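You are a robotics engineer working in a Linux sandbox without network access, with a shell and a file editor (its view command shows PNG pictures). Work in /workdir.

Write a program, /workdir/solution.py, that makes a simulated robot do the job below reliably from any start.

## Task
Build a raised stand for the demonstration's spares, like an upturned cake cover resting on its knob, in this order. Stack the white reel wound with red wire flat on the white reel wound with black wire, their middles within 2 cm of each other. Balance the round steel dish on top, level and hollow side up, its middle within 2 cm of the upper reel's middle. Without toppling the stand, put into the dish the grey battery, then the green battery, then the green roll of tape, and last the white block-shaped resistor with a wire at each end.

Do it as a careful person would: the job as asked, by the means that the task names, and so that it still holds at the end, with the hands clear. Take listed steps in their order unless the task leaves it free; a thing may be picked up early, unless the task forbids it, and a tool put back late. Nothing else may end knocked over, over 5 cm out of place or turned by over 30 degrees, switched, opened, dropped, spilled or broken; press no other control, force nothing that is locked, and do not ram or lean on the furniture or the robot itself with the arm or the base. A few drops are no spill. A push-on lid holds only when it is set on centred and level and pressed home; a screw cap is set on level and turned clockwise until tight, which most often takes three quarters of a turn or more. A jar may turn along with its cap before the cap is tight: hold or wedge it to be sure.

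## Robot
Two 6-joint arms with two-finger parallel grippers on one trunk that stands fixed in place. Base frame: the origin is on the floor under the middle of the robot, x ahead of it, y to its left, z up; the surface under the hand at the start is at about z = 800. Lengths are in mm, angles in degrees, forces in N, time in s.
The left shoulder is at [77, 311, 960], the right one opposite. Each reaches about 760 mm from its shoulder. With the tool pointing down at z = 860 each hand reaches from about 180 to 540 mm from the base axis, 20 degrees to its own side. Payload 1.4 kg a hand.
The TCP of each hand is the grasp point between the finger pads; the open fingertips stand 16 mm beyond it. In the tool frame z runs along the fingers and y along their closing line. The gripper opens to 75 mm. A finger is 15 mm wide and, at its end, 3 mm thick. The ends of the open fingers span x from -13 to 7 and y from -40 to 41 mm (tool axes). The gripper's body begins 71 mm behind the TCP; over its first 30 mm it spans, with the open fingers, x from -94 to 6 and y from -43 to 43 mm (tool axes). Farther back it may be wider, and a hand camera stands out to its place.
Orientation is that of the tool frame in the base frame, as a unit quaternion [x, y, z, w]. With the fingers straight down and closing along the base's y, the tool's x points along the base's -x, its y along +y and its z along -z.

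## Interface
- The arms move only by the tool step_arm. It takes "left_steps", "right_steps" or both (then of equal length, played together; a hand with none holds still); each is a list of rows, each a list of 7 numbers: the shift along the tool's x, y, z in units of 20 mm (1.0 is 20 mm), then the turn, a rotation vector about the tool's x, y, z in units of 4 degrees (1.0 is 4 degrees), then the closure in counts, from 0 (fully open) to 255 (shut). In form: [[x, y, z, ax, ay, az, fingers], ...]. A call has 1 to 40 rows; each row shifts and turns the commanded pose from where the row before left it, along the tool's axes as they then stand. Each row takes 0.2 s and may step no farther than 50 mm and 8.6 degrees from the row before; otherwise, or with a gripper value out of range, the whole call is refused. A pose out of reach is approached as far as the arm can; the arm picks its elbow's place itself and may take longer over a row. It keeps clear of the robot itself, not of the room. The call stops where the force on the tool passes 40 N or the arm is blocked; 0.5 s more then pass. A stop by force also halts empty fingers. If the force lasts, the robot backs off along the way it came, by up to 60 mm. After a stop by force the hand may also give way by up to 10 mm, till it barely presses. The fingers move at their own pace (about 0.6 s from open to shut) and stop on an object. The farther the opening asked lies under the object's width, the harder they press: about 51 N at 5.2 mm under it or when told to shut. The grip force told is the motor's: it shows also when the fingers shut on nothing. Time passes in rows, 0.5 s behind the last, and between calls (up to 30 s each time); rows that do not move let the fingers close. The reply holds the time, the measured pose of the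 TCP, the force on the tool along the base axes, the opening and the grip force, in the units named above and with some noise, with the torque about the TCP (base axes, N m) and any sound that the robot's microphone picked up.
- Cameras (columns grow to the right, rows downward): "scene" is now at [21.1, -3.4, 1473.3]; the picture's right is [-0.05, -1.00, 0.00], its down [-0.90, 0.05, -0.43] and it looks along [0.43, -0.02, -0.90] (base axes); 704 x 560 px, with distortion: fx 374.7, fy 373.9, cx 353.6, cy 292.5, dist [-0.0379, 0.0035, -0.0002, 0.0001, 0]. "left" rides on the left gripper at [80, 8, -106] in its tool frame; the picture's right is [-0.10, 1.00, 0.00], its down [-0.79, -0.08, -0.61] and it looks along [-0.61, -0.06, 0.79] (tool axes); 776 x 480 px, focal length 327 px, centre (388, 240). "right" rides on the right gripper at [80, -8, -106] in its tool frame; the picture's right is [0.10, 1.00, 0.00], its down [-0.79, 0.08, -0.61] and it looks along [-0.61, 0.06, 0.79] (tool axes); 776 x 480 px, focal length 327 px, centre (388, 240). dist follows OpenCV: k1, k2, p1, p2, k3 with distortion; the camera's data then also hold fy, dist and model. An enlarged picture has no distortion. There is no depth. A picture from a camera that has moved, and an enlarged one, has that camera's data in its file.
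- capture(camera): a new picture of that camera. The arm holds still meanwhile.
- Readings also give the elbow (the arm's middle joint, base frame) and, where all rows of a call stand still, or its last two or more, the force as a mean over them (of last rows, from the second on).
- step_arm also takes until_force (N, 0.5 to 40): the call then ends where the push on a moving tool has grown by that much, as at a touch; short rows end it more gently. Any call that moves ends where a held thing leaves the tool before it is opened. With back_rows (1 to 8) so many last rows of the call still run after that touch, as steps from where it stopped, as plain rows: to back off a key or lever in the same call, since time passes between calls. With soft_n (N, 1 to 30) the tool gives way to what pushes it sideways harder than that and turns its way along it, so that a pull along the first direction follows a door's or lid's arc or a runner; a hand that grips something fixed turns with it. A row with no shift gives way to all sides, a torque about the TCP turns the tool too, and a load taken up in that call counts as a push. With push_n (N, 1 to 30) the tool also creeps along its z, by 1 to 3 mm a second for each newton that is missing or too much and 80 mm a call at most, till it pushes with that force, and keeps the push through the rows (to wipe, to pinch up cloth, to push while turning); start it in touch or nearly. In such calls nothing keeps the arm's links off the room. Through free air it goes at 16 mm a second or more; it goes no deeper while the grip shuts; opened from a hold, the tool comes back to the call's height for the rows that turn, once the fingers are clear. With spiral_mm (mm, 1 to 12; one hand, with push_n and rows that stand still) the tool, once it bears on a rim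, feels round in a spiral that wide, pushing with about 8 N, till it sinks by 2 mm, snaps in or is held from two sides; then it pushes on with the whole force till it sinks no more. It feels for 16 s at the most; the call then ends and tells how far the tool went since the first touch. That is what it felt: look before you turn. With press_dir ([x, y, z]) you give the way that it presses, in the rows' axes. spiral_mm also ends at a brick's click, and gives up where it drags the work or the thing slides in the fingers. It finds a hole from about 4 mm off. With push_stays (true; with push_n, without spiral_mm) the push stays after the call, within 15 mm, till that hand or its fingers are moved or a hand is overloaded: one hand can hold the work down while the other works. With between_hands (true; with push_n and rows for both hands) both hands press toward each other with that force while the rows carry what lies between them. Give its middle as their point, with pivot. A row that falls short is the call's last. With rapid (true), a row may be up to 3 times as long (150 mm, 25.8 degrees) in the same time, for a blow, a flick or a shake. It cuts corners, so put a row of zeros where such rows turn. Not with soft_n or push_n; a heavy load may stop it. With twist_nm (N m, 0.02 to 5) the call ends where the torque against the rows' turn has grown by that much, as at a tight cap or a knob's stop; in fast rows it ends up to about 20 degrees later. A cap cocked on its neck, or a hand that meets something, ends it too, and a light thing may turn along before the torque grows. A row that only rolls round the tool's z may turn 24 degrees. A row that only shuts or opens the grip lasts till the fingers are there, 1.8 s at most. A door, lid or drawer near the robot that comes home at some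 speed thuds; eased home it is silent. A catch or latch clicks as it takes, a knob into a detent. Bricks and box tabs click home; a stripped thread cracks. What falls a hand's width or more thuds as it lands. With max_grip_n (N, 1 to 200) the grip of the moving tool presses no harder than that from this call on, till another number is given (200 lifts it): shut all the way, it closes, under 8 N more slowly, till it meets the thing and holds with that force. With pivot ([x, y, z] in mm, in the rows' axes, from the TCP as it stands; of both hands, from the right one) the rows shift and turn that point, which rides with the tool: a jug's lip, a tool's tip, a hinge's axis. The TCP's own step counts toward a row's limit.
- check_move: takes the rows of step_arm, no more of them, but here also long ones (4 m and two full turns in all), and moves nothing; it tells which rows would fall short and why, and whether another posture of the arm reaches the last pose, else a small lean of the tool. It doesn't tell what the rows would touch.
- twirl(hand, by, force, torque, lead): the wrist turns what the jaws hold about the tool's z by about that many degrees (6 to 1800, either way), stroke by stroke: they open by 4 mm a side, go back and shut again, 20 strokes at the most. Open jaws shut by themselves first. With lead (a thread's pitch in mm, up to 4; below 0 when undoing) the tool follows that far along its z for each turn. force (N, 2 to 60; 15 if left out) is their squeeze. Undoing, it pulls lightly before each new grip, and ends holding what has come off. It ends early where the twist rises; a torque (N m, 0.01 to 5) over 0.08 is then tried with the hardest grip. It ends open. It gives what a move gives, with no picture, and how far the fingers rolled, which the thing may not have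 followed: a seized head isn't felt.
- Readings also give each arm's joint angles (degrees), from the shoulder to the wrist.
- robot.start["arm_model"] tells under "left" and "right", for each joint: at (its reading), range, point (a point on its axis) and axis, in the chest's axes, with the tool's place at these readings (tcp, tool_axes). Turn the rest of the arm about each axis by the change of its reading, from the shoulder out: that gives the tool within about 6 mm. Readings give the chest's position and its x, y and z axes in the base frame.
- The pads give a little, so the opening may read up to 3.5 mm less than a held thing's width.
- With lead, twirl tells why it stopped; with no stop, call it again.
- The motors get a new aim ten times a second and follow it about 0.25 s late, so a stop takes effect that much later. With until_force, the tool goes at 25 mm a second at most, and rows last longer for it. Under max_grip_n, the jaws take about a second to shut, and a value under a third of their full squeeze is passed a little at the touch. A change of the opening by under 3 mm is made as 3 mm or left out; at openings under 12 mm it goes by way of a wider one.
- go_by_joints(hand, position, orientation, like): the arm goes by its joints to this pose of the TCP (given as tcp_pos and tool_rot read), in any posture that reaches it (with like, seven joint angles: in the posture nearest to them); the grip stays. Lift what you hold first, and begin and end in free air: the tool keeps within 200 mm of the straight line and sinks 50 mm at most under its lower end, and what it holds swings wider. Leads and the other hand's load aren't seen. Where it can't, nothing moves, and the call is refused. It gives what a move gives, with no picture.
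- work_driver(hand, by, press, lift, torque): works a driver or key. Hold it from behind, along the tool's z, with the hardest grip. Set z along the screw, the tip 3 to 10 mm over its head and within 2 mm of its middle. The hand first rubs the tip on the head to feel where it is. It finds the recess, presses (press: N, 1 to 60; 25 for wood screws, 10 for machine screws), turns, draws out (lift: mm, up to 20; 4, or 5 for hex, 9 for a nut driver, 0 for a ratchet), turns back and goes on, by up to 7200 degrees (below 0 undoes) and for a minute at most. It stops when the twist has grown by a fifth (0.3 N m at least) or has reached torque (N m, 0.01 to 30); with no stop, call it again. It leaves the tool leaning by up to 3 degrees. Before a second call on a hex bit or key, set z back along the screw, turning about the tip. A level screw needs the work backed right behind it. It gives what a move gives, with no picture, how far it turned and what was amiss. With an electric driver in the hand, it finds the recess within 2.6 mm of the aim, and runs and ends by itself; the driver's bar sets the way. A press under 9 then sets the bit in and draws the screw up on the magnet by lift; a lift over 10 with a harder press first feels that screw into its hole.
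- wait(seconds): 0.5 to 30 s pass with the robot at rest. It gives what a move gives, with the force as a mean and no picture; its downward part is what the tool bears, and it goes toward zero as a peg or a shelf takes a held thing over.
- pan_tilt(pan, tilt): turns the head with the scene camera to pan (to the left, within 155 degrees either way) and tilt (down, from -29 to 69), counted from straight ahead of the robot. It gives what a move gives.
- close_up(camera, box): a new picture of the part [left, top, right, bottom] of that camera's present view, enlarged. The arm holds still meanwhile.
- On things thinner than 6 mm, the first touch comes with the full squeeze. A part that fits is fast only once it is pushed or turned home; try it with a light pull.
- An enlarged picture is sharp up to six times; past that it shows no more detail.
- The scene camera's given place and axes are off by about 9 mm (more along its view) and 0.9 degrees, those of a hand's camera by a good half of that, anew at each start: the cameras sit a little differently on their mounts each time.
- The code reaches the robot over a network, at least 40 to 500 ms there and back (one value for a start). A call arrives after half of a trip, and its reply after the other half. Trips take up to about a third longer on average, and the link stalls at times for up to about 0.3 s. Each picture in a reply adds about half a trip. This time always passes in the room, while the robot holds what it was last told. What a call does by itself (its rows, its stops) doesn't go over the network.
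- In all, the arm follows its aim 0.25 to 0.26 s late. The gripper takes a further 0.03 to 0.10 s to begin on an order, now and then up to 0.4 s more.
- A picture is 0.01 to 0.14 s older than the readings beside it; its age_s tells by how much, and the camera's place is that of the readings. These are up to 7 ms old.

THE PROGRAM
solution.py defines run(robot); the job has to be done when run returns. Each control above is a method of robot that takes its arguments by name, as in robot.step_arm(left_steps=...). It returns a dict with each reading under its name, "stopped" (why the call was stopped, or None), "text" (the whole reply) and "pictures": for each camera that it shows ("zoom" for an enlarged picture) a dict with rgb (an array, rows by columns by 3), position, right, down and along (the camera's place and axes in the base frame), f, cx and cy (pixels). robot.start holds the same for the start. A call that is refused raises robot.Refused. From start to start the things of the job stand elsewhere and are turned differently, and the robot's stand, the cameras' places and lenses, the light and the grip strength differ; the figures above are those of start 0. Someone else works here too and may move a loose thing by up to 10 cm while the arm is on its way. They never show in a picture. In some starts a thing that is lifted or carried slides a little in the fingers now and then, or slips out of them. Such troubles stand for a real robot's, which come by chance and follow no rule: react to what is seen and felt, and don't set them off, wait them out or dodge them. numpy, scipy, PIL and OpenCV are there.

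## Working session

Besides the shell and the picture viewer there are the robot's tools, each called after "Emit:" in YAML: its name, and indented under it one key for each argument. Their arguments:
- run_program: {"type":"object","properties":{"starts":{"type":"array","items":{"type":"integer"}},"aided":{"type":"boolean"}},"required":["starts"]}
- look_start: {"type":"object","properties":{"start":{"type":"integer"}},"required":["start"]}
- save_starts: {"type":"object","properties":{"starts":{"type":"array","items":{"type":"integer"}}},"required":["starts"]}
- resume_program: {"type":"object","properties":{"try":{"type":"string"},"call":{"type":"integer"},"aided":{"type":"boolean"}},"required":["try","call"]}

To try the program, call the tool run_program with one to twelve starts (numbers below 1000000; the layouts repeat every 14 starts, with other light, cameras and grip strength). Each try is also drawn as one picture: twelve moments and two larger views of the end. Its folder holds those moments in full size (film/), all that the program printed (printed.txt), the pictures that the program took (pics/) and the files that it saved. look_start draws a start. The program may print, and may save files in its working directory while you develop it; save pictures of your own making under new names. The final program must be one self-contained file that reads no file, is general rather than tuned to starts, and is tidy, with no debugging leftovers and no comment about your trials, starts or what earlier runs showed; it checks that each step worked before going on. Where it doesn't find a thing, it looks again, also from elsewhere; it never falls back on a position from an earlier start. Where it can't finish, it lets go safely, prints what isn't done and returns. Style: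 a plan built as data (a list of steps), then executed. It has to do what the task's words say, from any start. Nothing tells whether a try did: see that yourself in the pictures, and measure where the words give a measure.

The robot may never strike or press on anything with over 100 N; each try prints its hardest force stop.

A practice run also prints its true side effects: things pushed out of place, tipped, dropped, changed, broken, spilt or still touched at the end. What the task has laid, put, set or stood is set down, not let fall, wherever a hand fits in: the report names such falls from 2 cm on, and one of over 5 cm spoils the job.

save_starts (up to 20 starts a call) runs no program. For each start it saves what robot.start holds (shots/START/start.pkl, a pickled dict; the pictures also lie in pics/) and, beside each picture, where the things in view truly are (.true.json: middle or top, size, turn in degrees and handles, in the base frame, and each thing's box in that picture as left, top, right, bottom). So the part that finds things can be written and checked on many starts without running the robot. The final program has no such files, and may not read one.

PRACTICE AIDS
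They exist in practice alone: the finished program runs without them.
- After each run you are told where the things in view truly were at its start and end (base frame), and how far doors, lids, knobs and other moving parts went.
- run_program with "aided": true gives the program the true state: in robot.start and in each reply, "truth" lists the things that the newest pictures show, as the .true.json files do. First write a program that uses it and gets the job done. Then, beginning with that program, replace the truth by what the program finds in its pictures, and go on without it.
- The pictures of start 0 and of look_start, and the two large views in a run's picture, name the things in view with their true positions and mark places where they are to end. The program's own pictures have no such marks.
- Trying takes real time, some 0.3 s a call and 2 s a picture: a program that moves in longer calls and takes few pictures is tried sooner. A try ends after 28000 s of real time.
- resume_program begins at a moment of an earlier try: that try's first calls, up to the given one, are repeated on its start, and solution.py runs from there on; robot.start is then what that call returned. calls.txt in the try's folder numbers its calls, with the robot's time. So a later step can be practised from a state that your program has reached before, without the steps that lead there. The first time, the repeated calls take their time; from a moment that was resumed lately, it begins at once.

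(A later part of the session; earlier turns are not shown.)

```bash
cd /workdir && cat src/h_job.py; cat dev/hook.py
```

```text
# ---------------------------------------------------------------- the job

@dataclass(frozen=True)
class Step:
    """Bring a thing to its support: onto a reel, into the dish or, with none, out of the dish's way."""
    thing: str
    support: str = None

    def __str__(self):
        if self.support is None:
            return f"move the {self.thing} clear of the stand"
        return f"put the {self.thing} {'into' if self.support == 'dish' else 'on'} the {self.support}"


def make_plan():
    return [Step("red reel", "black reel"),
            *[Step(spare) for spare in SPARES],
            Step("dish", "red reel"),
            *[Step(spare, "dish") for spare in SPARES]]


TRIES = 6
CENTRED = 13.0


class Job:
    """The moves that the plan's steps are made of, and the checks on them."""

    def __init__(self, robot):
        self.robot = robot
        self.arms = [Arm(robot, side) for side in ("left", "right")]
        self.clear_hands()
        self.bench = Bench(robot, self.arms)
        self.eyes = Eyes(robot, self.bench)
        self.planner = Planner(self.bench)
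        self.relayed = set()
        self.bench.survey()

    def is_done(self, step):
        bench = self.bench
        if step.support == "dish":
            return bench.in_dish(step.thing)
        if step.support:
            return bench.rests_on(step.thing, step.support, CENTRED)
        return bench.rests_on("dish", "red reel", 30) or not self.in_the_way(step.thing)

    def in_the_way(self, name):
        """Whether the raised dish would leave too little room to take a spare."""
        things = self.bench.things
        if not {name, "red reel"} <= things.keys() or self.bench.in_dish(name):
            return False
        raised = Pose(things["red reel"].p + REEL.height * UP)
        if length((things[name].p - raised.p)[:2]) > 220:
            return False
        self.bench.things = {**things, "dish": raised}
        cost = min(self.planner.take_at(arm, name, grip)[0] for arm in self.arms for grip in grips(SHAPES[name]))
        self.bench.things = things
        return cost > 4

    def carry_out(self, step):
        for name in filter(None, (step.thing, step.support)):
            if name not in self.bench.things:
                self.look_around(name)
        support = step.support
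        choice = self.planner.choose(step.thing, support)
        if choice is None and support and step.thing not in self.relayed:
            self.relayed.add(step.thing)
            choice, support = self.planner.choose(step.thing, None), None
        if choice is None:
            raise Trouble(f"no hand can get at the {step.thing}")
        arm, grip, frame, spot = choice
        self.planner.tried.append((arm.side, frame @ grip.tool))
        self.take(arm, step.thing, grip, frame)
        self.leave(arm, spot, support)

    def clear_hands(self):
        """Put back whatever a hand still holds, and park both."""
        for arm in self.arms:
            for _ in range(3):
                if self.attempt(f"clear the {arm.side} hand", self.clear_hand, arm):
                    break

    def clear_hand(self, arm):
        if arm.holding:
            arm.go(arm.within_reach(lifted(arm.pose, 20)), speed=60)
            self.leave(arm, arm.load.home, None)
        elif arm.load:
            self.bench.things[arm.load.name] = arm.load.home
            arm.load = None
        arm.park()

    def attempt(self, aim, action, *arguments):
        """Returns whether the action went through."""
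        try:
            action(*arguments)
        except (Trouble, self.robot.Refused) as trouble:
            print(f"Trying to {aim}: {trouble}")
            return False
        return True

    def look_around(self, name):
        """Search for a thing with the hands' cameras, from several places."""
        for arm in sorted(self.arms, key=lambda arm: arm.side != ("right" if name in SPARES else "left")):
            self.get_bearings(arm)
            inward = -np.sign(arm.chain.base[1])
            for swing, yaw in ((40, 40), (20, 70), (0, 0), (-30, -30)):
                place = arm.chain.base * (1, 1, 0) + 380 * heading(inward * swing) + (TABLE + 130) * UP
                self.travel(arm, Pose(place, tool_axes(inward * yaw, 5)))
                if self.eyes.look_for(arm, name):
                    arm.park()
                    return
            arm.park()
        raise Trouble(f"the {name} is nowhere to be seen")

    def travel(self, arm, goal):
        """Go to a pose over the things in between, no higher than it takes to clear them."""
        start, goal = arm.pose, arm.within_reach(goal)
        shape = hand_points(arm.aperture if arm.aperture else arm.opening)
        if arm.load:
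            shape = np.vstack([shape, arm.load.in_hand(arm.load.shape.skin)])
        margin = 20 if arm.load else 35
        for level in np.arange(min(start.p[2], goal.p[2]), TABLE + 220, 10):
            ends = [arm.within_reach(pose.moved(UP * max(0, level - pose.p[2]))) for pose in (start, goal)]
            points = np.vstack([between(*ends, share, arm.chain.base)(shape) for share in np.linspace(0, 1, 25)])
            if min(self.bench.room(points), self.bench.room_over_clutter(points, 45)) > margin:
                break
        way = [pose for pose, end in zip(ends, (start, goal)) if pose.p[2] > end.p[2] + 1]
        arm.go(*way, goal, speed=100 if arm.load else 160)

    def get_bearings(self, arm):
        """A first look from high up, at several things at once."""
        if arm.sighted and arm.mount_known:
            return
        base = arm.chain.base
        near = sorted((pose.p for pose in self.bench.things.values()), key=lambda p: length((p - base)[:2]))[:3]
        way = (np.mean(near, 0) - base) * (1, 1, 0) if near else 400 * heading(0)
        for turned in (0, 15, -15):
            place = np.r_[(base + way * min(1 - 40 / length(way), 400 / length(way)))[:2], TABLE + 160]
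            self.travel(arm, Pose(place, tool_axes(bearing(way) + turned, 10)))
            if len(self.eyes.sight(arm)) > (1 if turned == 0 else 0) and arm.mount_known:
                return
        raise Trouble(f"the {arm.side} hand can't make out where it is")

    def check_hold(self, arm):
        if not arm.holding:
            raise Trouble(f"the {arm.load.name} isn't in the hand")

    def take(self, arm, name, grip, frame):
        """Bring the open hand round a thing, looking again on the way down, and lift it."""
        bench, shape = self.bench, SHAPES[name]
        self.get_bearings(arm)
        planned = bench.things[name]

        def thing():
            change = bench.things[name].minus(planned)
            return frame.moved(change[:3], UP * change[5])

        arm.aperture = grip.wide
        self.travel(arm, lifted(frame @ grip.tool, 65))
        for rise in (shape.height / 2 + 18, 5, 0):
            if name not in self.eyes.sight(arm, name) and rise:
                arm.go(arm.within_reach(lifted(thing() @ grip.tool, 65)))
                if name in SPARES:
                    del bench.things[name]
                raise Trouble(f"the {name} isn't where it was")
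            touched = arm.settle(arm.within_reach(lifted(thing() @ grip.tool, rise)), 2.0 if rise > 5 else 1.2)
            if touched:
                break
        above = lowest_tip(arm.pose, arm.opening) - TABLE
        if touched and above < 8:
            arm.learn(arm.pose.moved(-above * UP))
        elif touched:
            arm.go(arm.within_reach(lifted(thing() @ grip.tool, 65)))
            raise Trouble(f"a finger met something at the {name}")
        in_hand = arm.pose.inverse() @ thing()
        if shape is not DISH:
            middle = grip.tool.inverse()(shape.height / 2 * UP)
            in_hand = grip.tool.inverse().moved((in_hand(shape.height / 2 * UP) - middle) * (1, 0, 1))
        arm.load = Load(name, in_hand, grip, thing())
        del bench.things[name]
        bench.carried.add(name)
        arm.grip(0, force=200 if shape is DISH else 40)
        if not grip.width - 4.5 < arm.opening < grip.width + 4 or not arm.holding:
            self.let_go(arm, arm.load.home)
            raise Trouble(f"the fingers didn't close well on the {name}")
        arm.go(arm.within_reach(arm.pose.moved((40 if shape is DISH else 30) * UP)), speed=50)
        self.check_hold(arm)
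        self.eyes.sight(arm)

    def leave(self, arm, spot, support):
        """Carry the held thing to a spot, lower it there under the camera's eye, and let go."""
        bench, load = self.bench, arm.load
        anchor = bench.things.get(support)
        gap = 4.0 if support == "dish" else -1.5 if load.shape is REEL else 0.5

        def place():
            return spot.moved(bench.things[support].p - anchor.p) if support else spot

        def target(rise):
            tool = rest_on(place(), load.name, load.in_hand, load.grip.loose).moved(gap * UP)
            return arm.within_reach(tool.moved(rise * UP) if load.shape is DISH else lifted(tool, rise))

        heights = (60, 35, 15, 5, 0) if support == "dish" else (38, 20, 8, 0)
        self.travel(arm, target(heights[0]))
        for rise in heights[1:]:
            self.check_hold(arm)
            seen = self.eyes.sight(arm, support if load.shape is not DISH else None)
            if load.shape is DISH:
                self.eyes.watch_dish(arm)
            elif support and support not in seen and (rise == heights[1] or support == "dish" and rise > 8):
                raise Trouble(f"the {support} isn't where it was")
            if arm.settle(target(rise), 2.0 if rise > 8 else 1.5):
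                break
        self.check_hold(arm)
        self.let_go(arm, place())

    def let_go(self, arm, pose):
        """Open the fingers round a thing that rests in this pose, and draw them up."""
        self.bench.things[arm.load.name] = pose
        arm.grip(arm.load.grip.loose)
        arm.load = None
        arm.glide(arm.command.moved(lifted(arm.pose, 30).p - arm.pose.p))
        arm.go(arm.within_reach(lifted(arm.pose, 45)), speed=80)


def run(robot):
    plan, job = make_plan(), Job(robot)
    tries = dict.fromkeys(plan, 0)
    while step := next((step for step in plan if not job.is_done(step)), None):
        if tries[step] == TRIES:
            break
        tries[step] += 1
        job.attempt(step, job.carry_out, step)
        job.clear_hands()
        job.bench.survey()
    left = [step for step in plan if step.support and not job.is_done(step)]
    print("Not done: " + "; ".join(map(str, left)) if left else "The stand is built and the spares are in the dish.")


# ---- development hooks
import pickle, time, traceback
np.set_printoptions(precision=1, suppress=True, linewidth=200)
_LOG=[]; _T={'t':0,'truth':{}}
_NAMES={'red reel of hook-up wire':'red reel','black reel of hook-up wire':'black reel','steel parts dish':'dish','insulating tape':'tape','grey penlight cell':'grey battery','green penlight cell':'green battery','cement power resistor':'resistor'}
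class _Spy:
    def __init__(s,r): s._r=r; s.start=r.start; s.Refused=r.Refused; s.n=0
    def __getattr__(s,k):
        def f(**a):
            r=getattr(s._r,k)(**a); s.n+=1; _T['n']=s.n
            _T['t']=r.get('t',_T['t'])
            for t in r.get('truth') or []:
                if t['name'] in _NAMES: _T['truth'][_NAMES[t['name']]]=t
            if r.get('stopped'): _p('STOPPED',r['stopped'])
            for line in r['text'].split('\n'):
                if 'sound' in line or 'heard' in line: _p('SOUND',line)
            _LOG.append((k,a,{x:({c:{u:w for u,w in p.items() if u!='rgb'} for c,p in y.items()} if x=='pictures' else y) for x,y in r.items() if x!='text'}))
            return r
        return f
def _p(*a): print(f"[{_T.get('n',0)} {_T['t']:.0f}s]",*a)
def _tr(n):
    t=_T['truth'].get(n)
    return '' if not t else f"| true {t['centre']} tilt {t['tilt']} yaw {t['yaw']}"
def _wrap(cls,name,after):
    if not hasattr(cls,name): return
    f=getattr(cls,name)
    def g(self,*a,**k):
        arm=self if cls is Arm else (a[0] if a and isinstance(a[0],Arm) else None)
        pre=arm.pose if arm else None; ih=arm.load.in_hand if arm and arm.load else None
        t=time.process_time(); r=f(self,*a,**k); after(self,a,r,pre,ih,time.process_time()-t); return r
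    setattr(cls,name,g)
def _mid(n,p): return p(SHAPES[n].height/2*UP)
def _rel(s,arm,w):
    T=_T['truth']; n=arm.load.name
    if w in T and n in T and w in s.bench.things:
        return f" RELERR {_mid(n,arm.pose@arm.load.in_hand)-_mid(w,s.bench.things[w])-np.array(T[n]['centre'])+T[w]['centre']}"
    return ''
def _sight(s,a,r,pre,ih,dt):
    arm=a[0]; w=a[1] if len(a)>1 else None
    o=f"  sight {arm.side} {w} fix {arm.pose.minus(pre)} [{_T.pop('marks','')}]"
    if arm.load:
        at=arm.pose@arm.load.in_hand; o+=f" load {_T.pop('load',0):.2f} d{arm.load.in_hand.minus(ih)} at {_mid(arm.load.name,at)} tilt {at.tilt:.1f} {_tr(arm.load.name)}"+_rel(s,arm,w)
    _p(o)
_wrap(Eyes,'sight',_sight)
def _al(s,a,r,*_):
    sc=sum(b.match*b.seen for b in r[1].values())
    if 'marks' not in _T or sc>_T['sc']: _T.update(sc=sc,marks=' '.join(f"{n[:5]}:{r[1][n].match:.1f}" if n in r[1] else f"!{n[:5]}" for n in a[2]))
_wrap(Eyes,'align',_al)
_sight0=Eyes.sight
def _s0(s,arm,wanted=None):
    pk=lambda p: None if p is None else (p.p.copy(),p.R.copy())
    _LOG.append(('state',{},dict(side=arm.side,wanted=wanted,mount=pk(arm.mount),mount_known=arm.mount_known,errors=arm.errors.copy(),reading=pk(arm.reading),joints=arm.joints.copy(),opening=arm.opening,sighted=pk(arm.sighted),load=arm.load and (arm.load.name,pk(arm.load.in_hand),pk(arm.load.as_taken)),things={n:pk(p) for n,p in s.bench.things.items()})))
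    return _sight0(s,arm,wanted)
Eyes.sight=_s0
_wrap(Eyes,'measure_load',lambda s,a,r,*_: _T.update(load=r))
_wrap(Eyes,'watch_dish',lambda s,a,r,pre,ih,dt: _p(f'  watch {r:.2f}',a[0].pose.minus(pre),_mid('dish',a[0].pose@ih),f"tilt {(a[0].pose@ih).tilt:.1f}",_tr('dish'),_rel(s,a[0],'red reel')))
def _map(s,a,r,*_):
    _p('SURVEY',f'{_[-1]:.1f}s')
    for n,p in s.things.items():
        old=_T.setdefault('shown',{}).get(n)
        if old is None or length(old-p.p)>2.5: _T['shown'][n]=p.p; _p('  map',n,_mid(n,p),f'yaw {p.yaw:.0f} tilt {p.tilt:.1f}',_tr(n))
    if len(s.things)<7: _p('  MISSING',set(SHAPES)-set(s.things))
    _LOG.append(('map',{},{'things':{n:(p.p,p.R) for n,p in s.things.items()},'head_error':(s.head_error.p,s.head_error.R) if s.head_error else None}))
_wrap(Bench,'survey',_map)
_wrap(Arm,'settle',lambda s,a,r,pre,ih,dt: _p('  settle','TOUCH' if r else '',pre.minus(a[0])[:3],'->',s.pose.minus(a[0]),'lead',s.command.minus(s.reading)[:3]) if r or length(s.pose.minus(a[0])[:3])>a[1]+.5 or _VERBOSE else 0)
_wrap(Arm,'grip',lambda s,a,r,pre,ih,dt: _p('  grip',s.side,a,s.opening,'moved',s.pose.minus(pre)[:3],_tr(s.load.name) if s.load else ''))
def _axes(R): t=turn_of(turn(-UP*tool_yaw(R))@R@DOWN); return f"yaw {wrapped(tool_yaw(R)):.0f} lean {-t[1]:.0f} side {t[0]:.0f}"
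_wrap(Planner,'choose',lambda s,a,r,pre,ih,dt: _p('CHOOSE',a,None if r is None else (r[0].side,_axes((r[2]@r[1].tool).R),f"room {s.hand_room(r[2]@r[1].tool,r[1].wide,[a[0]]):.0f}"),f'{dt:.1f}s'))
_leave=Job.leave
def _l(s,arm,spot,support):
    n=arm.load.name; tool=rest_on(spot,n,arm.load.in_hand,arm.load.grip.loose)
    _p('LEAVE',n,support,_mid(n,spot)-(s.bench.things[support].p if support else 0),_axes(tool.R),f"wall {s.planner.wall_room(tool,arm.load.grip.loose):.0f} room {s.planner.hand_room(tool,arm.load.grip.loose,['dish']):.0f}" if support=='dish' else '')
    return _leave(s,arm,spot,support)
Job.leave=_l
_VERBOSE=False
_run=run
def run(robot):
    pickle.dump({k:({c:{u:w for u,w in p.items() if u!='rgb'} for c,p in v.items()} if k=='pictures' else v) for k,v in robot.start.items()},open('start.pkl','wb'))
    try: _run(_Spy(robot))
    except Exception: traceback.print_exc(file=__import__('sys').stdout)
    pickle.dump(_LOG,open('log.pkl','wb'))
    for n in SHAPES:
        if n in _T['truth']: print(n,_tr(n))
    print(' '*1100+'\n.')
```

```bash
cd /workdir && sed -n 105,130p src/f_bench.py; ls runs | tail -30; cat runs/012_start11/printed.txt | sed -n 1,200p
```

```text
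        return view

    def close_up_of(self, shape, pose):
        return self.close_up(pose(shape.hull * (1.25, 1.25, 1)))

    def overview(self):
        """Three enlarged pictures that cover the bench in front of the robot, and the patch that each is for."""
        (x, y), (deep, wide) = WORK_CENTRE, WORK_HALF
        for middle in (y + wide / 1.5, y, y - wide / 1.5):
            patch = block((x - deep, x + deep), (middle - wide / 3 - 50, middle + wide / 3 + 50), (TABLE,))
            yield self.close_up(patch), (x, middle), (deep, wide / 3)

    def survey(self):
        """Map everything anew. What the stand hides stays where it was last seen."""
        tiles, sightings, inside = list(self.overview()), {}, {}
        last, self.things = self.things, {}
        for name in SHAPES:
            before = last.get(name)
            if pose := self.under_stand(name, before):
                self.things[name] = pose
            elif name in inside and before and before.p[2] > TABLE + 5:
                self.things[name] = inside[name]
            elif sighting := self.find(name, tiles, before):
                self.things[name], sightings[name] = sighting[1].pose, sighting
            elif name in inside:
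                self.things[name] = inside[name]
003_start0
004_start0
005_start1
006_start10
007_start0
008_start0
009_start0
009_start2
009_start3
009_start5
010_start1
010_start10
010_start13
010_start3
010_start4
010_start5
011_start1
011_start10
011_start13
011_start3
011_start4
011_start5
012_start11
012_start12
012_start15
012_start19
012_start6
012_start7
012_start8
012_start9
[16 11s] SURVEY 5.8s
[16 11s]   map dish [393.  130.3 821. ] yaw 0 tilt 0.0 | true [404.0, 134.0, 821.0] tilt 0 yaw -169.0
[16 11s]   map red reel [412.6 304.8 812. ] yaw 0 tilt 0.0 | true [427.0, 309.0, 812.0] tilt 0 yaw -129.0
[16 11s]   map black reel [378.7  -0.7 812. ] yaw 0 tilt 0.0 | true [388.0, 3.0, 812.0] tilt 0 yaw 2.0
[16 11s]   map tape [523.4 -53.2 809.5] yaw 0 tilt 0.0 | true [532.0, -52.0, 809.0] tilt 0 yaw -158.0
[16 11s]   map green battery [ 327.8 -255.5  807. ] yaw 121 tilt 0.0 | true [333.0, -252.0, 807.0] tilt 0 yaw -59.0
[16 11s]   map resistor [ 342.1 -138.   804.5] yaw 42 tilt 0.0 | true [349.0, -134.0, 804.0] tilt 0 yaw 41.0
[16 11s]   map grey battery [ 472.8 -355.4  807. ] yaw 108 tilt 0.0 | true [476.0, -353.0, 807.0] tilt 0 yaw 107.0
[16 11s] CHOOSE ('red reel', 'black reel') ('left', 'yaw -14 lean 22 side -0', 'room 52') 0.7s
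[18 27s]   sight left None fix [-13.   -2.4  -0.9  -0.4   0.7   1.8] [dish:1.0 red r:1.0 black:1.0 resis:0.9 tape:1.0]
[20 30s]   sight left red reel fix [-3.5  3.4  0.1  0.  -0.  -0.4] [!red r dish:1.0]
Trying to put the red reel on the black reel: the red reel isn't where it was
[34 38s] SURVEY 1.1s
[34 38s]   map red reel [431.3 353.7 812. ] yaw 0 tilt 0.0 | true [447.0, 358.0, 812.0] tilt 0 yaw -129.0
[34 38s] CHOOSE ('red reel', 'black reel') ('left', 'yaw 8 lean 22 side -0', 'room 68') 0.5s
[36 48s]   sight left red reel fix [-1.2  1.3 -0.4  0.1  0.3  0.2] [red r:1.0 !dish]
[39 52s]   sight left red reel fix [-0.1 -0.3 -0.5 -0.2 -0.1 -0. ] [red r:1.0]
[44 58s]   sight left red reel fix [ 0.4 -0.1 -1.1 -0.1  0.4 -0. ] [red r:0.8]
[47 63s]   grip left (0,) 52.4 moved [-1.1  0.1 -1.2] | true [447.0, 358.0, 812.0] tilt 0 yaw -129.0
[49 65s]   sight left None fix [0. 0. 0. 0. 0. 0.] [] load 0.88 d[-1.4  0.2 -1.4  0.  -1.  -0.2] at [426.2 352.7 835. ] tilt 0.3 | true [442.0, 357.0, 835.0] tilt 1 yaw -129.0
[49 65s] LEAVE red reel black reel [ 0.  0. 36.] yaw -44 lean 21 side 0 
[51 72s]   sight left black reel fix [ 3.2 -5.4 -3.1  0.7 -0.6  0.3] [!dish black:1.0 resis:1.0 !tape green:1.0] load 0.87 d[-0.4  0.1 -0.3 -0.1  0.2 -0. ] at [382.1  -3.2 872.5] tilt 1.0 | true [393.0, -2.0, 872.0] tilt 2 yaw 178.0 RELERR [-1.6  1.7  0.5]
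[55 76s]   sight left black reel fix [-0.8 -0.8  0.6  0.1 -0.  -0.4] [!dish black:0.9 resis:1.0 !tape green:1.0] load 0.88 d[-0.  0.  0.  0. -0. -0.] at [378.4  -0.3 853.5] tilt 0.2 | true [389.0, 0.0, 852.0] tilt 1 yaw 176.0 RELERR [-1.   1.4  1.5]
[58 80s]   sight left black reel fix [-0.  -0.1  0.3 -0.1 -0.1 -0. ] [!dish black:0.9 resis:1.0 !tape green:1.0] load 0.88 d[ 0. -0. -0.  0.  0. -0.] at [378.2   0.7 843.4] tilt 0.2 | true [389.0, 1.0, 842.0] tilt 1 yaw 177.0 RELERR [-1.1  1.3  1.4]
[63 87s]   settle TOUCH [-0.1 -0.7  8.8] -> [ 1.4 -1.6  2.8 -0.6 -0.3 -0.2] lead [-1.3  2.6 -7.3]
[64 88s]   grip left (72,) 72.4 moved [ 0.1  0.2 -0.2] | true [391.0, 0.0, 836.0] tilt 0 yaw 177.0
[77 99s] SURVEY 0.8s
[77 99s]   map red reel [381.5  -3.4 836. ] yaw -43 tilt 0.0 | true [391.0, 0.0, 836.0] tilt 0 yaw 177.0
[77 99s] CHOOSE ('dish', 'red reel') ('left', 'yaw -18 lean 21 side -17', 'room 69') 0.5s
[79 109s]   sight left dish fix [-3.1  2.   2.  -1.  -1.1  0.4] [dish:1.0 red r:0.8 tape:1.0]
[83 114s]   sight left dish fix [ 0.   0.1 -0.1  0.2 -0.1  0. ] [dish:1.0 red r:0.9 tape:1.0 resis:1.0]
[86 118s]   sight left dish fix [ 0.6 -0.5 -1.2 -0.1 -0.   0.2] [dish:0.9 red r:1.0 resis:0.7]
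[88 121s]   grip left (0,) 2.4 moved [ 2.1 -4.1  2.1] | true [403.0, 132.0, 822.0] tilt 2 yaw -173.0
[90 123s]   sight left None fix [-0.6 -0.4  0.4  0.2 -0.  -0.3] [red r:1.0 !tape resis:0.9] load 0.74 d[ 4.3  1.7  2.4 -0.3 -0.5  4.3] at [384.3 131.6 845.8] tilt 2.0 | true [395.0, 139.0, 847.0] tilt 3 yaw -173.0
[90 123s] LEAVE dish red reel [ 0.  0. 45.] yaw -30 lean 19 side -19 
[92 128s]   sight left None fix [0. 0. 0. 0. 0. 0.] [!red r !tape !resis] load 0.54 d[0. 0. 0. 0. 0. 0.] at [379.9   5.6 897.3] tilt 2.2 | true [389.0, 11.0, 891.0] tilt 4 yaw 175.0
[93 128s]   watch 0.88 [-1.2  1.8 -2.9  1.1  0.8 -0. ] [378.5   7.8 893.5] tilt 3.4 | true [389.0, 11.0, 891.0] tilt 4 yaw 175.0  RELERR [-1.1  0.2  2.5]
[97 133s]   sight left None fix [0. 0. 0. 0. 0. 0.] [!red r !tape !resis !green] load 0.58 d[ 2.9  2.1  1.5 -0.5  0.8  1.2] at [380.2  -1.7 885. ] tilt 1.4 | true [392.0, -1.0, 885.0] tilt 1 yaw 174.0
[98 133s]   watch 0.87 [ 1.9 -2.7  0.5 -0.7  0.   0. ] [382.1  -4.7 886.3] tilt 0.7 | true [392.0, -1.0, 885.0] tilt 1 yaw 174.0  RELERR [-0.4 -0.3  1.3]
[102 138s]   sight left None fix [0. 0. 0. 0. 0. 0.] [!red r !tape !resis !green] load 0.61 d[-0.7 -0.5  1.1  0.1 -0.3 -0.5] at [382.3  -4.8 877.9] tilt 0.5 | true [391.0, -1.0, 877.0] tilt 0 yaw 175.0
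[103 138s]   watch 0.88 [-1.2  0.6  0.4  0.3 -0.2 -0. ] [381.2  -4.1 877.9] tilt 0.2 | true [391.0, -1.0, 877.0] tilt 0 yaw 175.0  RELERR [-0.4  0.3  0.9]
[107 145s]   grip left (32,) 32.4 moved [-1.5 -3.9  2.1] | true [392.0, 0.0, 869.0] tilt 0 yaw 175.0
[119 155s] SURVEY 0.7s
[119 155s]   map dish [383.5  -3.1 869. ] yaw -28 tilt 0.0 | true [392.0, 0.0, 869.0] tilt 0 yaw 175.0
[119 155s] CHOOSE ('grey battery', 'dish') ('right', 'yaw -72 lean 22 side 0', 'room 64') 0.6s
[121 163s]   sight right None fix [-5.5 -1.6  3.8  1.7 -6.6 -0.2] [green:1.0 resis:1.0 grey :0.9 dish:1.0 tape:1.0]
[123 169s]   sight right grey battery fix [ -3.9   2.8 -11.2   1.3   1.   -0.2] [grey :1.0]
[126 172s]   sight right grey battery fix [-0.2  0.5 -2.   0.3  0.1  0. ] [grey :1.0]
[133 181s]   sight right grey battery fix [-0.2  0.2 -1.3  0.2  0.1 -0. ] [grey :0.8]
[136 185s]   settle TOUCH [ 0.3 -0.1  4.8] -> [ 0.1 -0.9  4.7 -0.2 -0.2 -0.2] lead [-5.8  1.9 -8.8]
[137 188s]   grip right (0,) 13.2 moved [-3.5 -0.2 -0.1] | true [472.0, -354.0, 807.0] tilt 43 yaw 107.0
[139 190s]   sight right None fix [0. 0. 0. 0. 0. 0.] [] load 0.73 d[2.2 0.  5.6 0.  0.  0. ] at [ 465.3 -356.5  822.8] tilt 1.9 | true [467.0, -353.0, 830.0] tilt 42 yaw 107.0
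[139 190s] LEAVE grey battery dish [-34.6  18.2  21. ] yaw 73 lean 22 side -0 wall 13 room 20
[141 198s]   sight right dish fix [-17.2   6.6   3.3   0.1  -1.7   0.3] [dish:0.9 tape:0.7] load 0.84 d[ 1.1  0.  -2.6  0.   0.   0. ] at [331.1  16.7 938.2] tilt 1.9 | true [339.0, 21.0, 942.0] tilt 41 yaw -109.0 RELERR [-0.3 -0.1 -3.8]
[144 202s]   sight right dish fix [-0.1  0.6 -1.9 -0.4  0.1  0.2] [dish:0.9 tape:0.7] load 0.85 d[ 0.6  0.  -1.3  0.   0.   0. ] at [349.9  13.7 907.7] tilt 0.4 | true [358.0, 17.0, 910.0] tilt 43 yaw -109.0 RELERR [-0.4  1.3 -2.3]
[147 205s]   sight right dish fix [ 0.7 -0.1 -1.  -0.3 -0.7  0. ] [dish:0.9] load 0.81 d[-0.8  0.   4.6  0.   0.   0. ] at [351.8  15.7 882.2] tilt 0.7 | true [359.0, 17.0, 888.0] tilt 43 yaw -109.0 RELERR [ 0.4  3.7 -5.8]
[152 211s]   sight right dish fix [ 0.2  0.  -0.4 -0.1 -0.1 -0. ] [dish:1.0] load 0.84 d[-0.   0.  -2.7  0.   0.   0. ] at [350.6  12.6 879.1] tilt 0.1 | true [358.0, 15.0, 883.0] tilt 44 yaw -109.0 RELERR [ 0.4  2.9 -3.9]
[157 218s]   grip right (20,) 20.0 moved [-0.2  0.1 -0.1] | true [359.0, 15.0, 869.0] tilt 49 yaw -109.0
[169 229s] SURVEY 0.7s
[169 229s]   map grey battery [349.9  11.3 869. ] yaw 72 tilt 0.0 | true [359.0, 15.0, 869.0] tilt 49 yaw -109.0
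[169 229s] CHOOSE ('green battery', 'dish') ('right', 'yaw -59 lean 22 side -0', 'room 64') 0.4s
[171 237s]   sight right green battery fix [ 7.2 -4.3 12.8 -2.1 -1.9  0.2] [green:1.0]
[175 243s]   sight right green battery fix [ 1.5  0.1 -0.1  0.  -0.1  0.2] [!resis green:0.9]
[178 246s]   sight right green battery fix [ 0.3  0.1 -0.3  0.  -0.   0. ] [!resis green:0.8]
[180 250s]   grip right (0,) 13.0 moved [ 2.3  1.4 -0.3] | true [335.0, -251.0, 807.0] tilt 11 yaw -59.0
[182 252s]   sight right None fix [0. 0. 0. 0. 0. 0.] [!resis] load 0.88 d[-0.5  0.  -2.5  0.   0.   0. ] at [ 323.9 -254.1  834.8] tilt 0.4 | true [331.0, -252.0, 836.0] tilt 10 yaw -59.0
[182 252s] LEAVE green battery dish [-14.  12.  21.] yaw 72 lean 22 side 10 wall 33 room -2
[184 260s]   sight right dish fix [-12.2  -7.2 -10.   -0.5   4.4  -0. ] [dish:0.6 tape:1.0] load 0.89 d[0.2 0.  0.5 0.  0.  0. ] at [366.4  -4.9 926.4] tilt 14.1 | true [379.0, 2.0, 920.0] tilt 25 yaw 69.0 RELERR [-5.  -3.7  6.4]
[187 263s]   sight right dish fix [ 1.7  1.9 -3.2  0.  -0.2 -0. ] [dish:0.7 tape:1.0] load 0.92 d[-0.3  0.   0.7  0.   0.   0. ] at [377.7   9.3 905.1] tilt 10.1 | true [390.0, 15.0, 904.0] tilt 22 yaw 69.0 RELERR [-3.  -1.   1.1]
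[189 265s]   sight right dish fix [ 1.4  0.4 -2.   0.3 -0.5 -0. ] [dish:0.8 tape:1.0] load 0.91 d[-0.2  0.  -0.5  0.   0.   0. ] at [373.7   7.2 888.5] tilt 9.9 | true [385.0, 14.0, 888.0] tilt 22 yaw 69.0 RELERR [-1.3 -2.4  0.5]
[191 267s]   sight right dish fix [ 0.7  0.6  0.1  0.4 -0.  -0.1] [dish:0.8 tape:1.0] load 0.90 d[-0.3  0.   0.7  0.   0.   0. ] at [370.2   8.3 878.8] tilt 10.2 | true [382.0, 14.0, 879.0] tilt 22 yaw 69.0 RELERR [-2.  -0.7 -0.2]
[193 271s]   grip right (20,) 20.0 moved [-0.4  0.1 -0.8] | true [382.0, 13.0, 869.0] tilt 37 yaw 69.0
[204 282s] SURVEY 0.6s
[204 282s]   map green battery [371.4  10.7 869. ] yaw 70 tilt 0.0 | true [380.0, 14.0, 869.0] tilt 27 yaw 69.0
[204 282s]   map grey battery [338.9  14.3 869. ] yaw 68 tilt 0.0 | true [348.0, 18.0, 869.0] tilt 47 yaw -113.0
[204 282s] CHOOSE ('tape', 'dish') ('right', 'yaw 73 lean 34 side 0', 'room 15') 0.5s
[206 292s]   sight right tape fix [-0.8 -8.5 -4.3 -0.1 -0.1 -0.5] [tape:1.0 dish:0.8]
[210 298s]   sight right tape fix [-0.7 -0.5 -2.3  0.1 -0.1  0.1] [tape:1.0]
[216 306s]   settle  [ 0.3 -0.7 19.8] -> [ 0.   0.4 -2.3  0.1 -0.1  0. ] lead [-0.   0.1  1.6]
[217 306s]   sight right tape fix [ 1.   0.3 -1.1  0.3  0.  -0.1] [tape:1.0]
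[219 310s]   grip right (0,) 59.9 moved [-0.4 -0.3 -0.1] | true [533.0, -52.0, 810.0] tilt 0 yaw -158.0
[221 312s]   sight right None fix [0. 0. 0. 0. 0. 0.] [] load 1.00 d[ 0.1 -0.1 -0.2  0.1  0.   0.1] at [521.6 -52.3 827.7] tilt 1.6 | true [527.0, -54.0, 828.0] tilt 2 yaw -158.0
[221 312s] LEAVE tape dish [25.9 -3.9 23.5] yaw 8 lean 34 side 0 wall 12 room 6
[223 317s]   sight right dish fix [0. 0. 0. 0. 0. 0.] [!dish] load 1.00 d[ 0.3  0.   3.9 -0.2  1.8  0.2] at [410.1  -8.6 932.5] tilt 2.2 | true [416.0, 10.0, 948.0] tilt 2 yaw 143.0 RELERR [-15.2  -2.5 -15.5]
Trying to put the tape into the dish: the dish isn't where it was
[224 319s] LEAVE tape None [524.3 -49.6 809.5] yaw 73 lean 36 side -0 
[226 324s]   sight right None fix [0. 0. 0. 0. 0. 0.] [] load 1.00 d[ 0.   0.  -0.   0.1  0.   0. ] at [524.7 -49.7 854. ] tilt 0.3 | true [531.0, -50.0, 857.0] tilt 0 yaw -153.0
[229 328s]   sight right None fix [0. 0. 0. 0. 0. 0.] [] load 1.00 d[ 0.  -0.  -0.1  0.1 -0.2  0. ] at [523.8 -49.1 830.4] tilt 0.2 | true [532.0, -49.0, 833.0] tilt 0 yaw -153.0
[235 336s]   settle  [-0.5  0.4 12.4] -> [-0.7 -0.9 -2.9 -0.3  0.3 -0.1] lead [ 3.9  0.6 11.3]
[236 336s]   sight right None fix [0. 0. 0. 0. 0. 0.] [] load 1.00 d[ 0.4 -0.  -0.5 -0.   0.1  0.1] at [523.3 -51.1 815.3] tilt 0.5 | true [532.0, -52.0, 816.0] tilt 0 yaw -153.0
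[242 344s]   grip right (68,) 68.0 moved [0.5 0.4 0.3] | true [535.0, -50.0, 809.0] tilt 0 yaw -154.0
[257 356s] SURVEY 1.0s
[257 356s]   map dish [364.2   9.1 869. ] yaw 0 tilt 0.0 | true [374.0, 13.0, 869.0] tilt 0 yaw 178.0
[257 356s]   map green battery [337.1  26.4 869. ] yaw 73 tilt 0.0 | true [347.0, 30.0, 869.0] tilt 94 yaw 73.0
[257 356s]   map grey battery [320.6  23.3 869. ] yaw 71 tilt 0.0 | true [329.0, 28.0, 869.0] tilt 37 yaw -109.0
[257 356s] CHOOSE ('dish', 'red reel') ('right', 'yaw 37 lean 21 side 17', 'room 25') 0.4s
[259 367s]   sight right dish fix [ 3.   2.1 13.7  0.6 -0.3 -0.5] [dish:0.9 tape:1.0]
[262 371s]   sight right dish fix [ 1.4  1.2  0.8 -0.2 -0.1  0.1] [dish:0.9 tape:1.0]
[265 375s]   sight right dish fix [ 0.6  0.9 -0.8 -0.2 -0.2  0.2] [dish:0.8 tape:1.0]
[271 383s]   settle  [ 1.7 -0.5  4.4] -> [-0.7 -0.6 -1.9 -0.2  0.3 -0.2] lead [1.7 0.9 5. ]
[272 384s]   grip right (0,) 3.5 moved [-0.7 -0.3  0.8] | true [366.0, 6.0, 869.0] tilt 1 yaw -173.0
[274 386s]   sight right None fix [-0.5  0.7  0.2  0.1  0.1  0.2] [!grey  !green !red r tape:1.0] load 0.53 d[0. 0. 0. 0. 0. 0.] at [357.4   0.5 893. ] tilt 3.0 | true [360.0, -2.0, 893.0] tilt 2 yaw -173.0
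[274 386s] LEAVE dish red reel [ 0.  0. 45.] yaw 34 lean 20 side 17 
[276 390s]   sight right None fix [ 0.  -0.2  0.1 -0.1  0.  -0. ] [!grey  !green !red r tape:1.0] load 0.59 d[ 8.1 -4.  -3.9 -1.3  0.9 -5.6] at [375.7 -20.5 898. ] tilt 3.4 | true [383.0, -16.0, 897.0] tilt 4 yaw -176.0
[277 390s]   watch 0.83 [-2.2  1.3  0.5 -0.4 -0.7  0. ] [373.7 -19.3 897.8] tilt 4.0 | true [383.0, -16.0, 897.0] tilt 4 yaw -176.0  RELERR [-52.8  -6.9  -7.2]
[280 394s]   sight right None fix [ 0.8 -1.3 -0.8 -0.2  0.2 -0.3] [!grey  !green !red r tape:1.0] load 0.73 d[ 1.8  1.7  0.7  0.1 -0.5 -1.1] at [380.1  -3.6 887.3] tilt 1.3 | true [393.0, -1.0, 888.0] tilt 0 yaw 178.0
[281 394s]   watch 0.82 [ 3.3 -0.5  0.1  0.2  0.9  0. ] [383.2  -4.1 888. ] tilt 0.6 | true [393.0, -1.0, 888.0] tilt 0 yaw 178.0  RELERR [-53.3  -6.7  -8. ]
[285 400s]   sight right None fix [-0.1  0.4  0.4  0.1 -0.1  0.1] [!grey  !green !red r tape:1.0] load 0.74 d[-0.1  0.2  0.3  0.3 -0.3  0.7] at [380.5  -3.1 876.9] tilt 0.1 | true [390.0, 0.0, 876.0] tilt 0 yaw 177.0
[286 400s]   watch 0.85 [ 0.6 -0.3 -0.4 -0.1  0.2 -0. ] [381.1  -3.4 876.5] tilt 0.2 | true [390.0, 0.0, 876.0] tilt 0 yaw 177.0  RELERR [-52.4  -7.   -7.5]
[289 405s] SOUND heard: thud
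[289 405s]   grip right (32,) 32.4 moved [-0.9  6.2  2.6] | true [405.0, 1.0, 839.0] tilt 29 yaw -172.0
[306 415s] SURVEY 5.0s
[306 415s]   MISSING {'red reel', 'dish', 'black reel', 'grey battery', 'green battery'}
[308 430s]   sight left None fix [-0.1 -1.6  0.1 -0.4  0.2  0.1] [resis:1.0 tape:1.0]
[311 434s]   sight left None fix [-1.2 -0.6  1.  -0.2  0.1 -0.3] [tape:1.0]
[314 439s]   sight left None fix [0. 0. 0. 0. 0. 0.] []
[317 443s]   sight left None fix [0. 0. 0. 0. 0. 0.] []
[322 453s]   sight right None fix [-5.3  4.5 -0.7  1.1  1.  -0.3] [resis:1.0 tape:1.0]
[325 457s]   sight right None fix [ 1.  -4.9  0.4 -0.6 -0.7  0.3] [resis:1.0 tape:1.0]
[328 462s]   sight right None fix [-0.9 -9.8  1.7 -0.7 -0.6 -0. ] [resis:1.0 tape:1.0]
[331 465s]   sight right None fix [0. 0. 0. 0. 0. 0.] []
Trying to put the red reel on the black reel: the red reel is nowhere to be seen
[344 470s] SURVEY 5.0s
[344 470s]   MISSING {'red reel', 'dish', 'black reel', 'grey battery', 'green battery'}
[346 485s]   sight left None fix [ 1.5  0.1 -0.8  0.2 -0.2  0.2] [resis:1.0 tape:1.0]
[349 489s]   sight left None fix [-0.9 -0.3  0.8 -0.2  0.  -0.2] [tape:1.0]
[352 494s]   sight left None fix [0. 0. 0. 0. 0. 0.] []
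[355 498s]   sight left None fix [0. 0. 0. 0. 0. 0.] []
[360 507s]   sight right None fix [-9.2  9.5 -2.5  1.8  1.6 -0.1] [resis:1.0 tape:0.9]
[363 511s]   sight right None fix [ 1.2 -4.4 -1.1 -0.9 -0.3 -0. ] [resis:1.0 tape:1.0]
[366 516s]   sight right None fix [-0.6 -8.6  1.3 -1.  -0.4 -0. ] [resis:1.0 tape:1.0]
[369 520s]   sight right None fix [0. 0. 0. 0. 0. 0.] []
Trying to put the red reel on the black reel: the red reel is nowhere to be seen
[382 525s] SURVEY 5.0s
[382 525s]   MISSING {'red reel', 'dish', 'black reel', 'grey battery', 'green battery'}
[384 540s]   sight left None fix [ 1.  -0.2 -1.2  0.1  0.   0.2] [resis:1.0 tape:1.0]
[387 543s]   sight left None fix [-1.1 -0.3  0.8 -0.2  0.1 -0.2] [tape:1.0]
[390 548s]   sight left None fix [0. 0. 0. 0. 0. 0.] []
[393 552s]   sight left None fix [0. 0. 0. 0. 0. 0.] []
[398 562s]   sight right None fix [-7.8  9.3 -1.1  1.7  1.2  0.1] [resis:1.0 tape:1.0]
[401 566s]   sight right None fix [ 0.6 -3.6 -1.5 -0.9 -0.  -0.1] [resis:1.0 tape:1.0]
[404 571s]   sight right None fix [-1.  -8.4  0.9 -1.1 -0.2 -0. ] [resis:1.0 tape:1.0]
[407 574s]   sight right None fix [0. 0. 0. 0. 0. 0.] []
Trying to put the red reel on the black reel: the red reel is nowhere to be seen
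[420 579s] SURVEY 4.9s
[420 579s]   MISSING {'red reel', 'dish', 'black reel', 'grey battery', 'green battery'}
[422 594s]   sight left None fix [ 1.5 -0.  -0.7  0.1 -0.1  0.3] [resis:1.0 tape:1.0]
[425 597s]   sight left None fix [-1.3 -0.4  0.8 -0.2  0.1 -0.3] [tape:1.0]
[428 602s]   sight left None fix [0. 0. 0. 0. 0. 0.] []
[431 606s]   sight left None fix [0. 0. 0. 0. 0. 0.] []
[436 616s]   sight right None fix [-11.    5.9  -6.3   0.7   2.5   1.5] [resis:0.7 tape:0.7]
[439 620s]   sight right None fix [ 6.2 -2.8  4.9  0.1 -1.1 -1.2] [resis:1.0 tape:1.0]
[442 625s]   sight right None fix [ 0.1 -7.6  1.1 -1.3 -0.3 -0.3] [resis:1.0 tape:1.0]
[445 629s]   sight right None fix [0. 0. 0. 0. 0. 0.] []
Trying to put the red reel on the black reel: the red reel is nowhere to be seen
[458 634s] SURVEY 4.6s
[458 634s]   MISSING {'red reel', 'dish', 'black reel', 'grey battery', 'green battery'}
Not done: put the red reel on the black reel; put the dish on the red reel; put the grey battery into the dish; put the green battery into the dish; put the tape into the dish; put the resistor into the dish
dish | true [405.0, 1.0, 839.0] tilt 29 yaw -172.0
red reel | true [180.0, -23.0, 58.0] tilt 0 yaw -164.0
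black reel | true [369.0, 25.0, 812.0] tilt 0 yaw 7.0
tape | true [533.0, -50.0, 809.0] tilt 0 yaw -154.0
green battery | true [452.0, 5.0, 817.0] tilt 105 yaw 89.0
resistor | true [349.0, -134.0, 804.0] tilt 0 yaw 41.0
grey battery | true [438.0, -19.0, 818.0] tilt 38 yaw -93.0
                                                                                                                                                                                                                                                                                                                                                                                                                                                                                                                                                                                                                                                                                                                                                                                                                                                                                                                                                                                                                                                                                                                                            
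.
```

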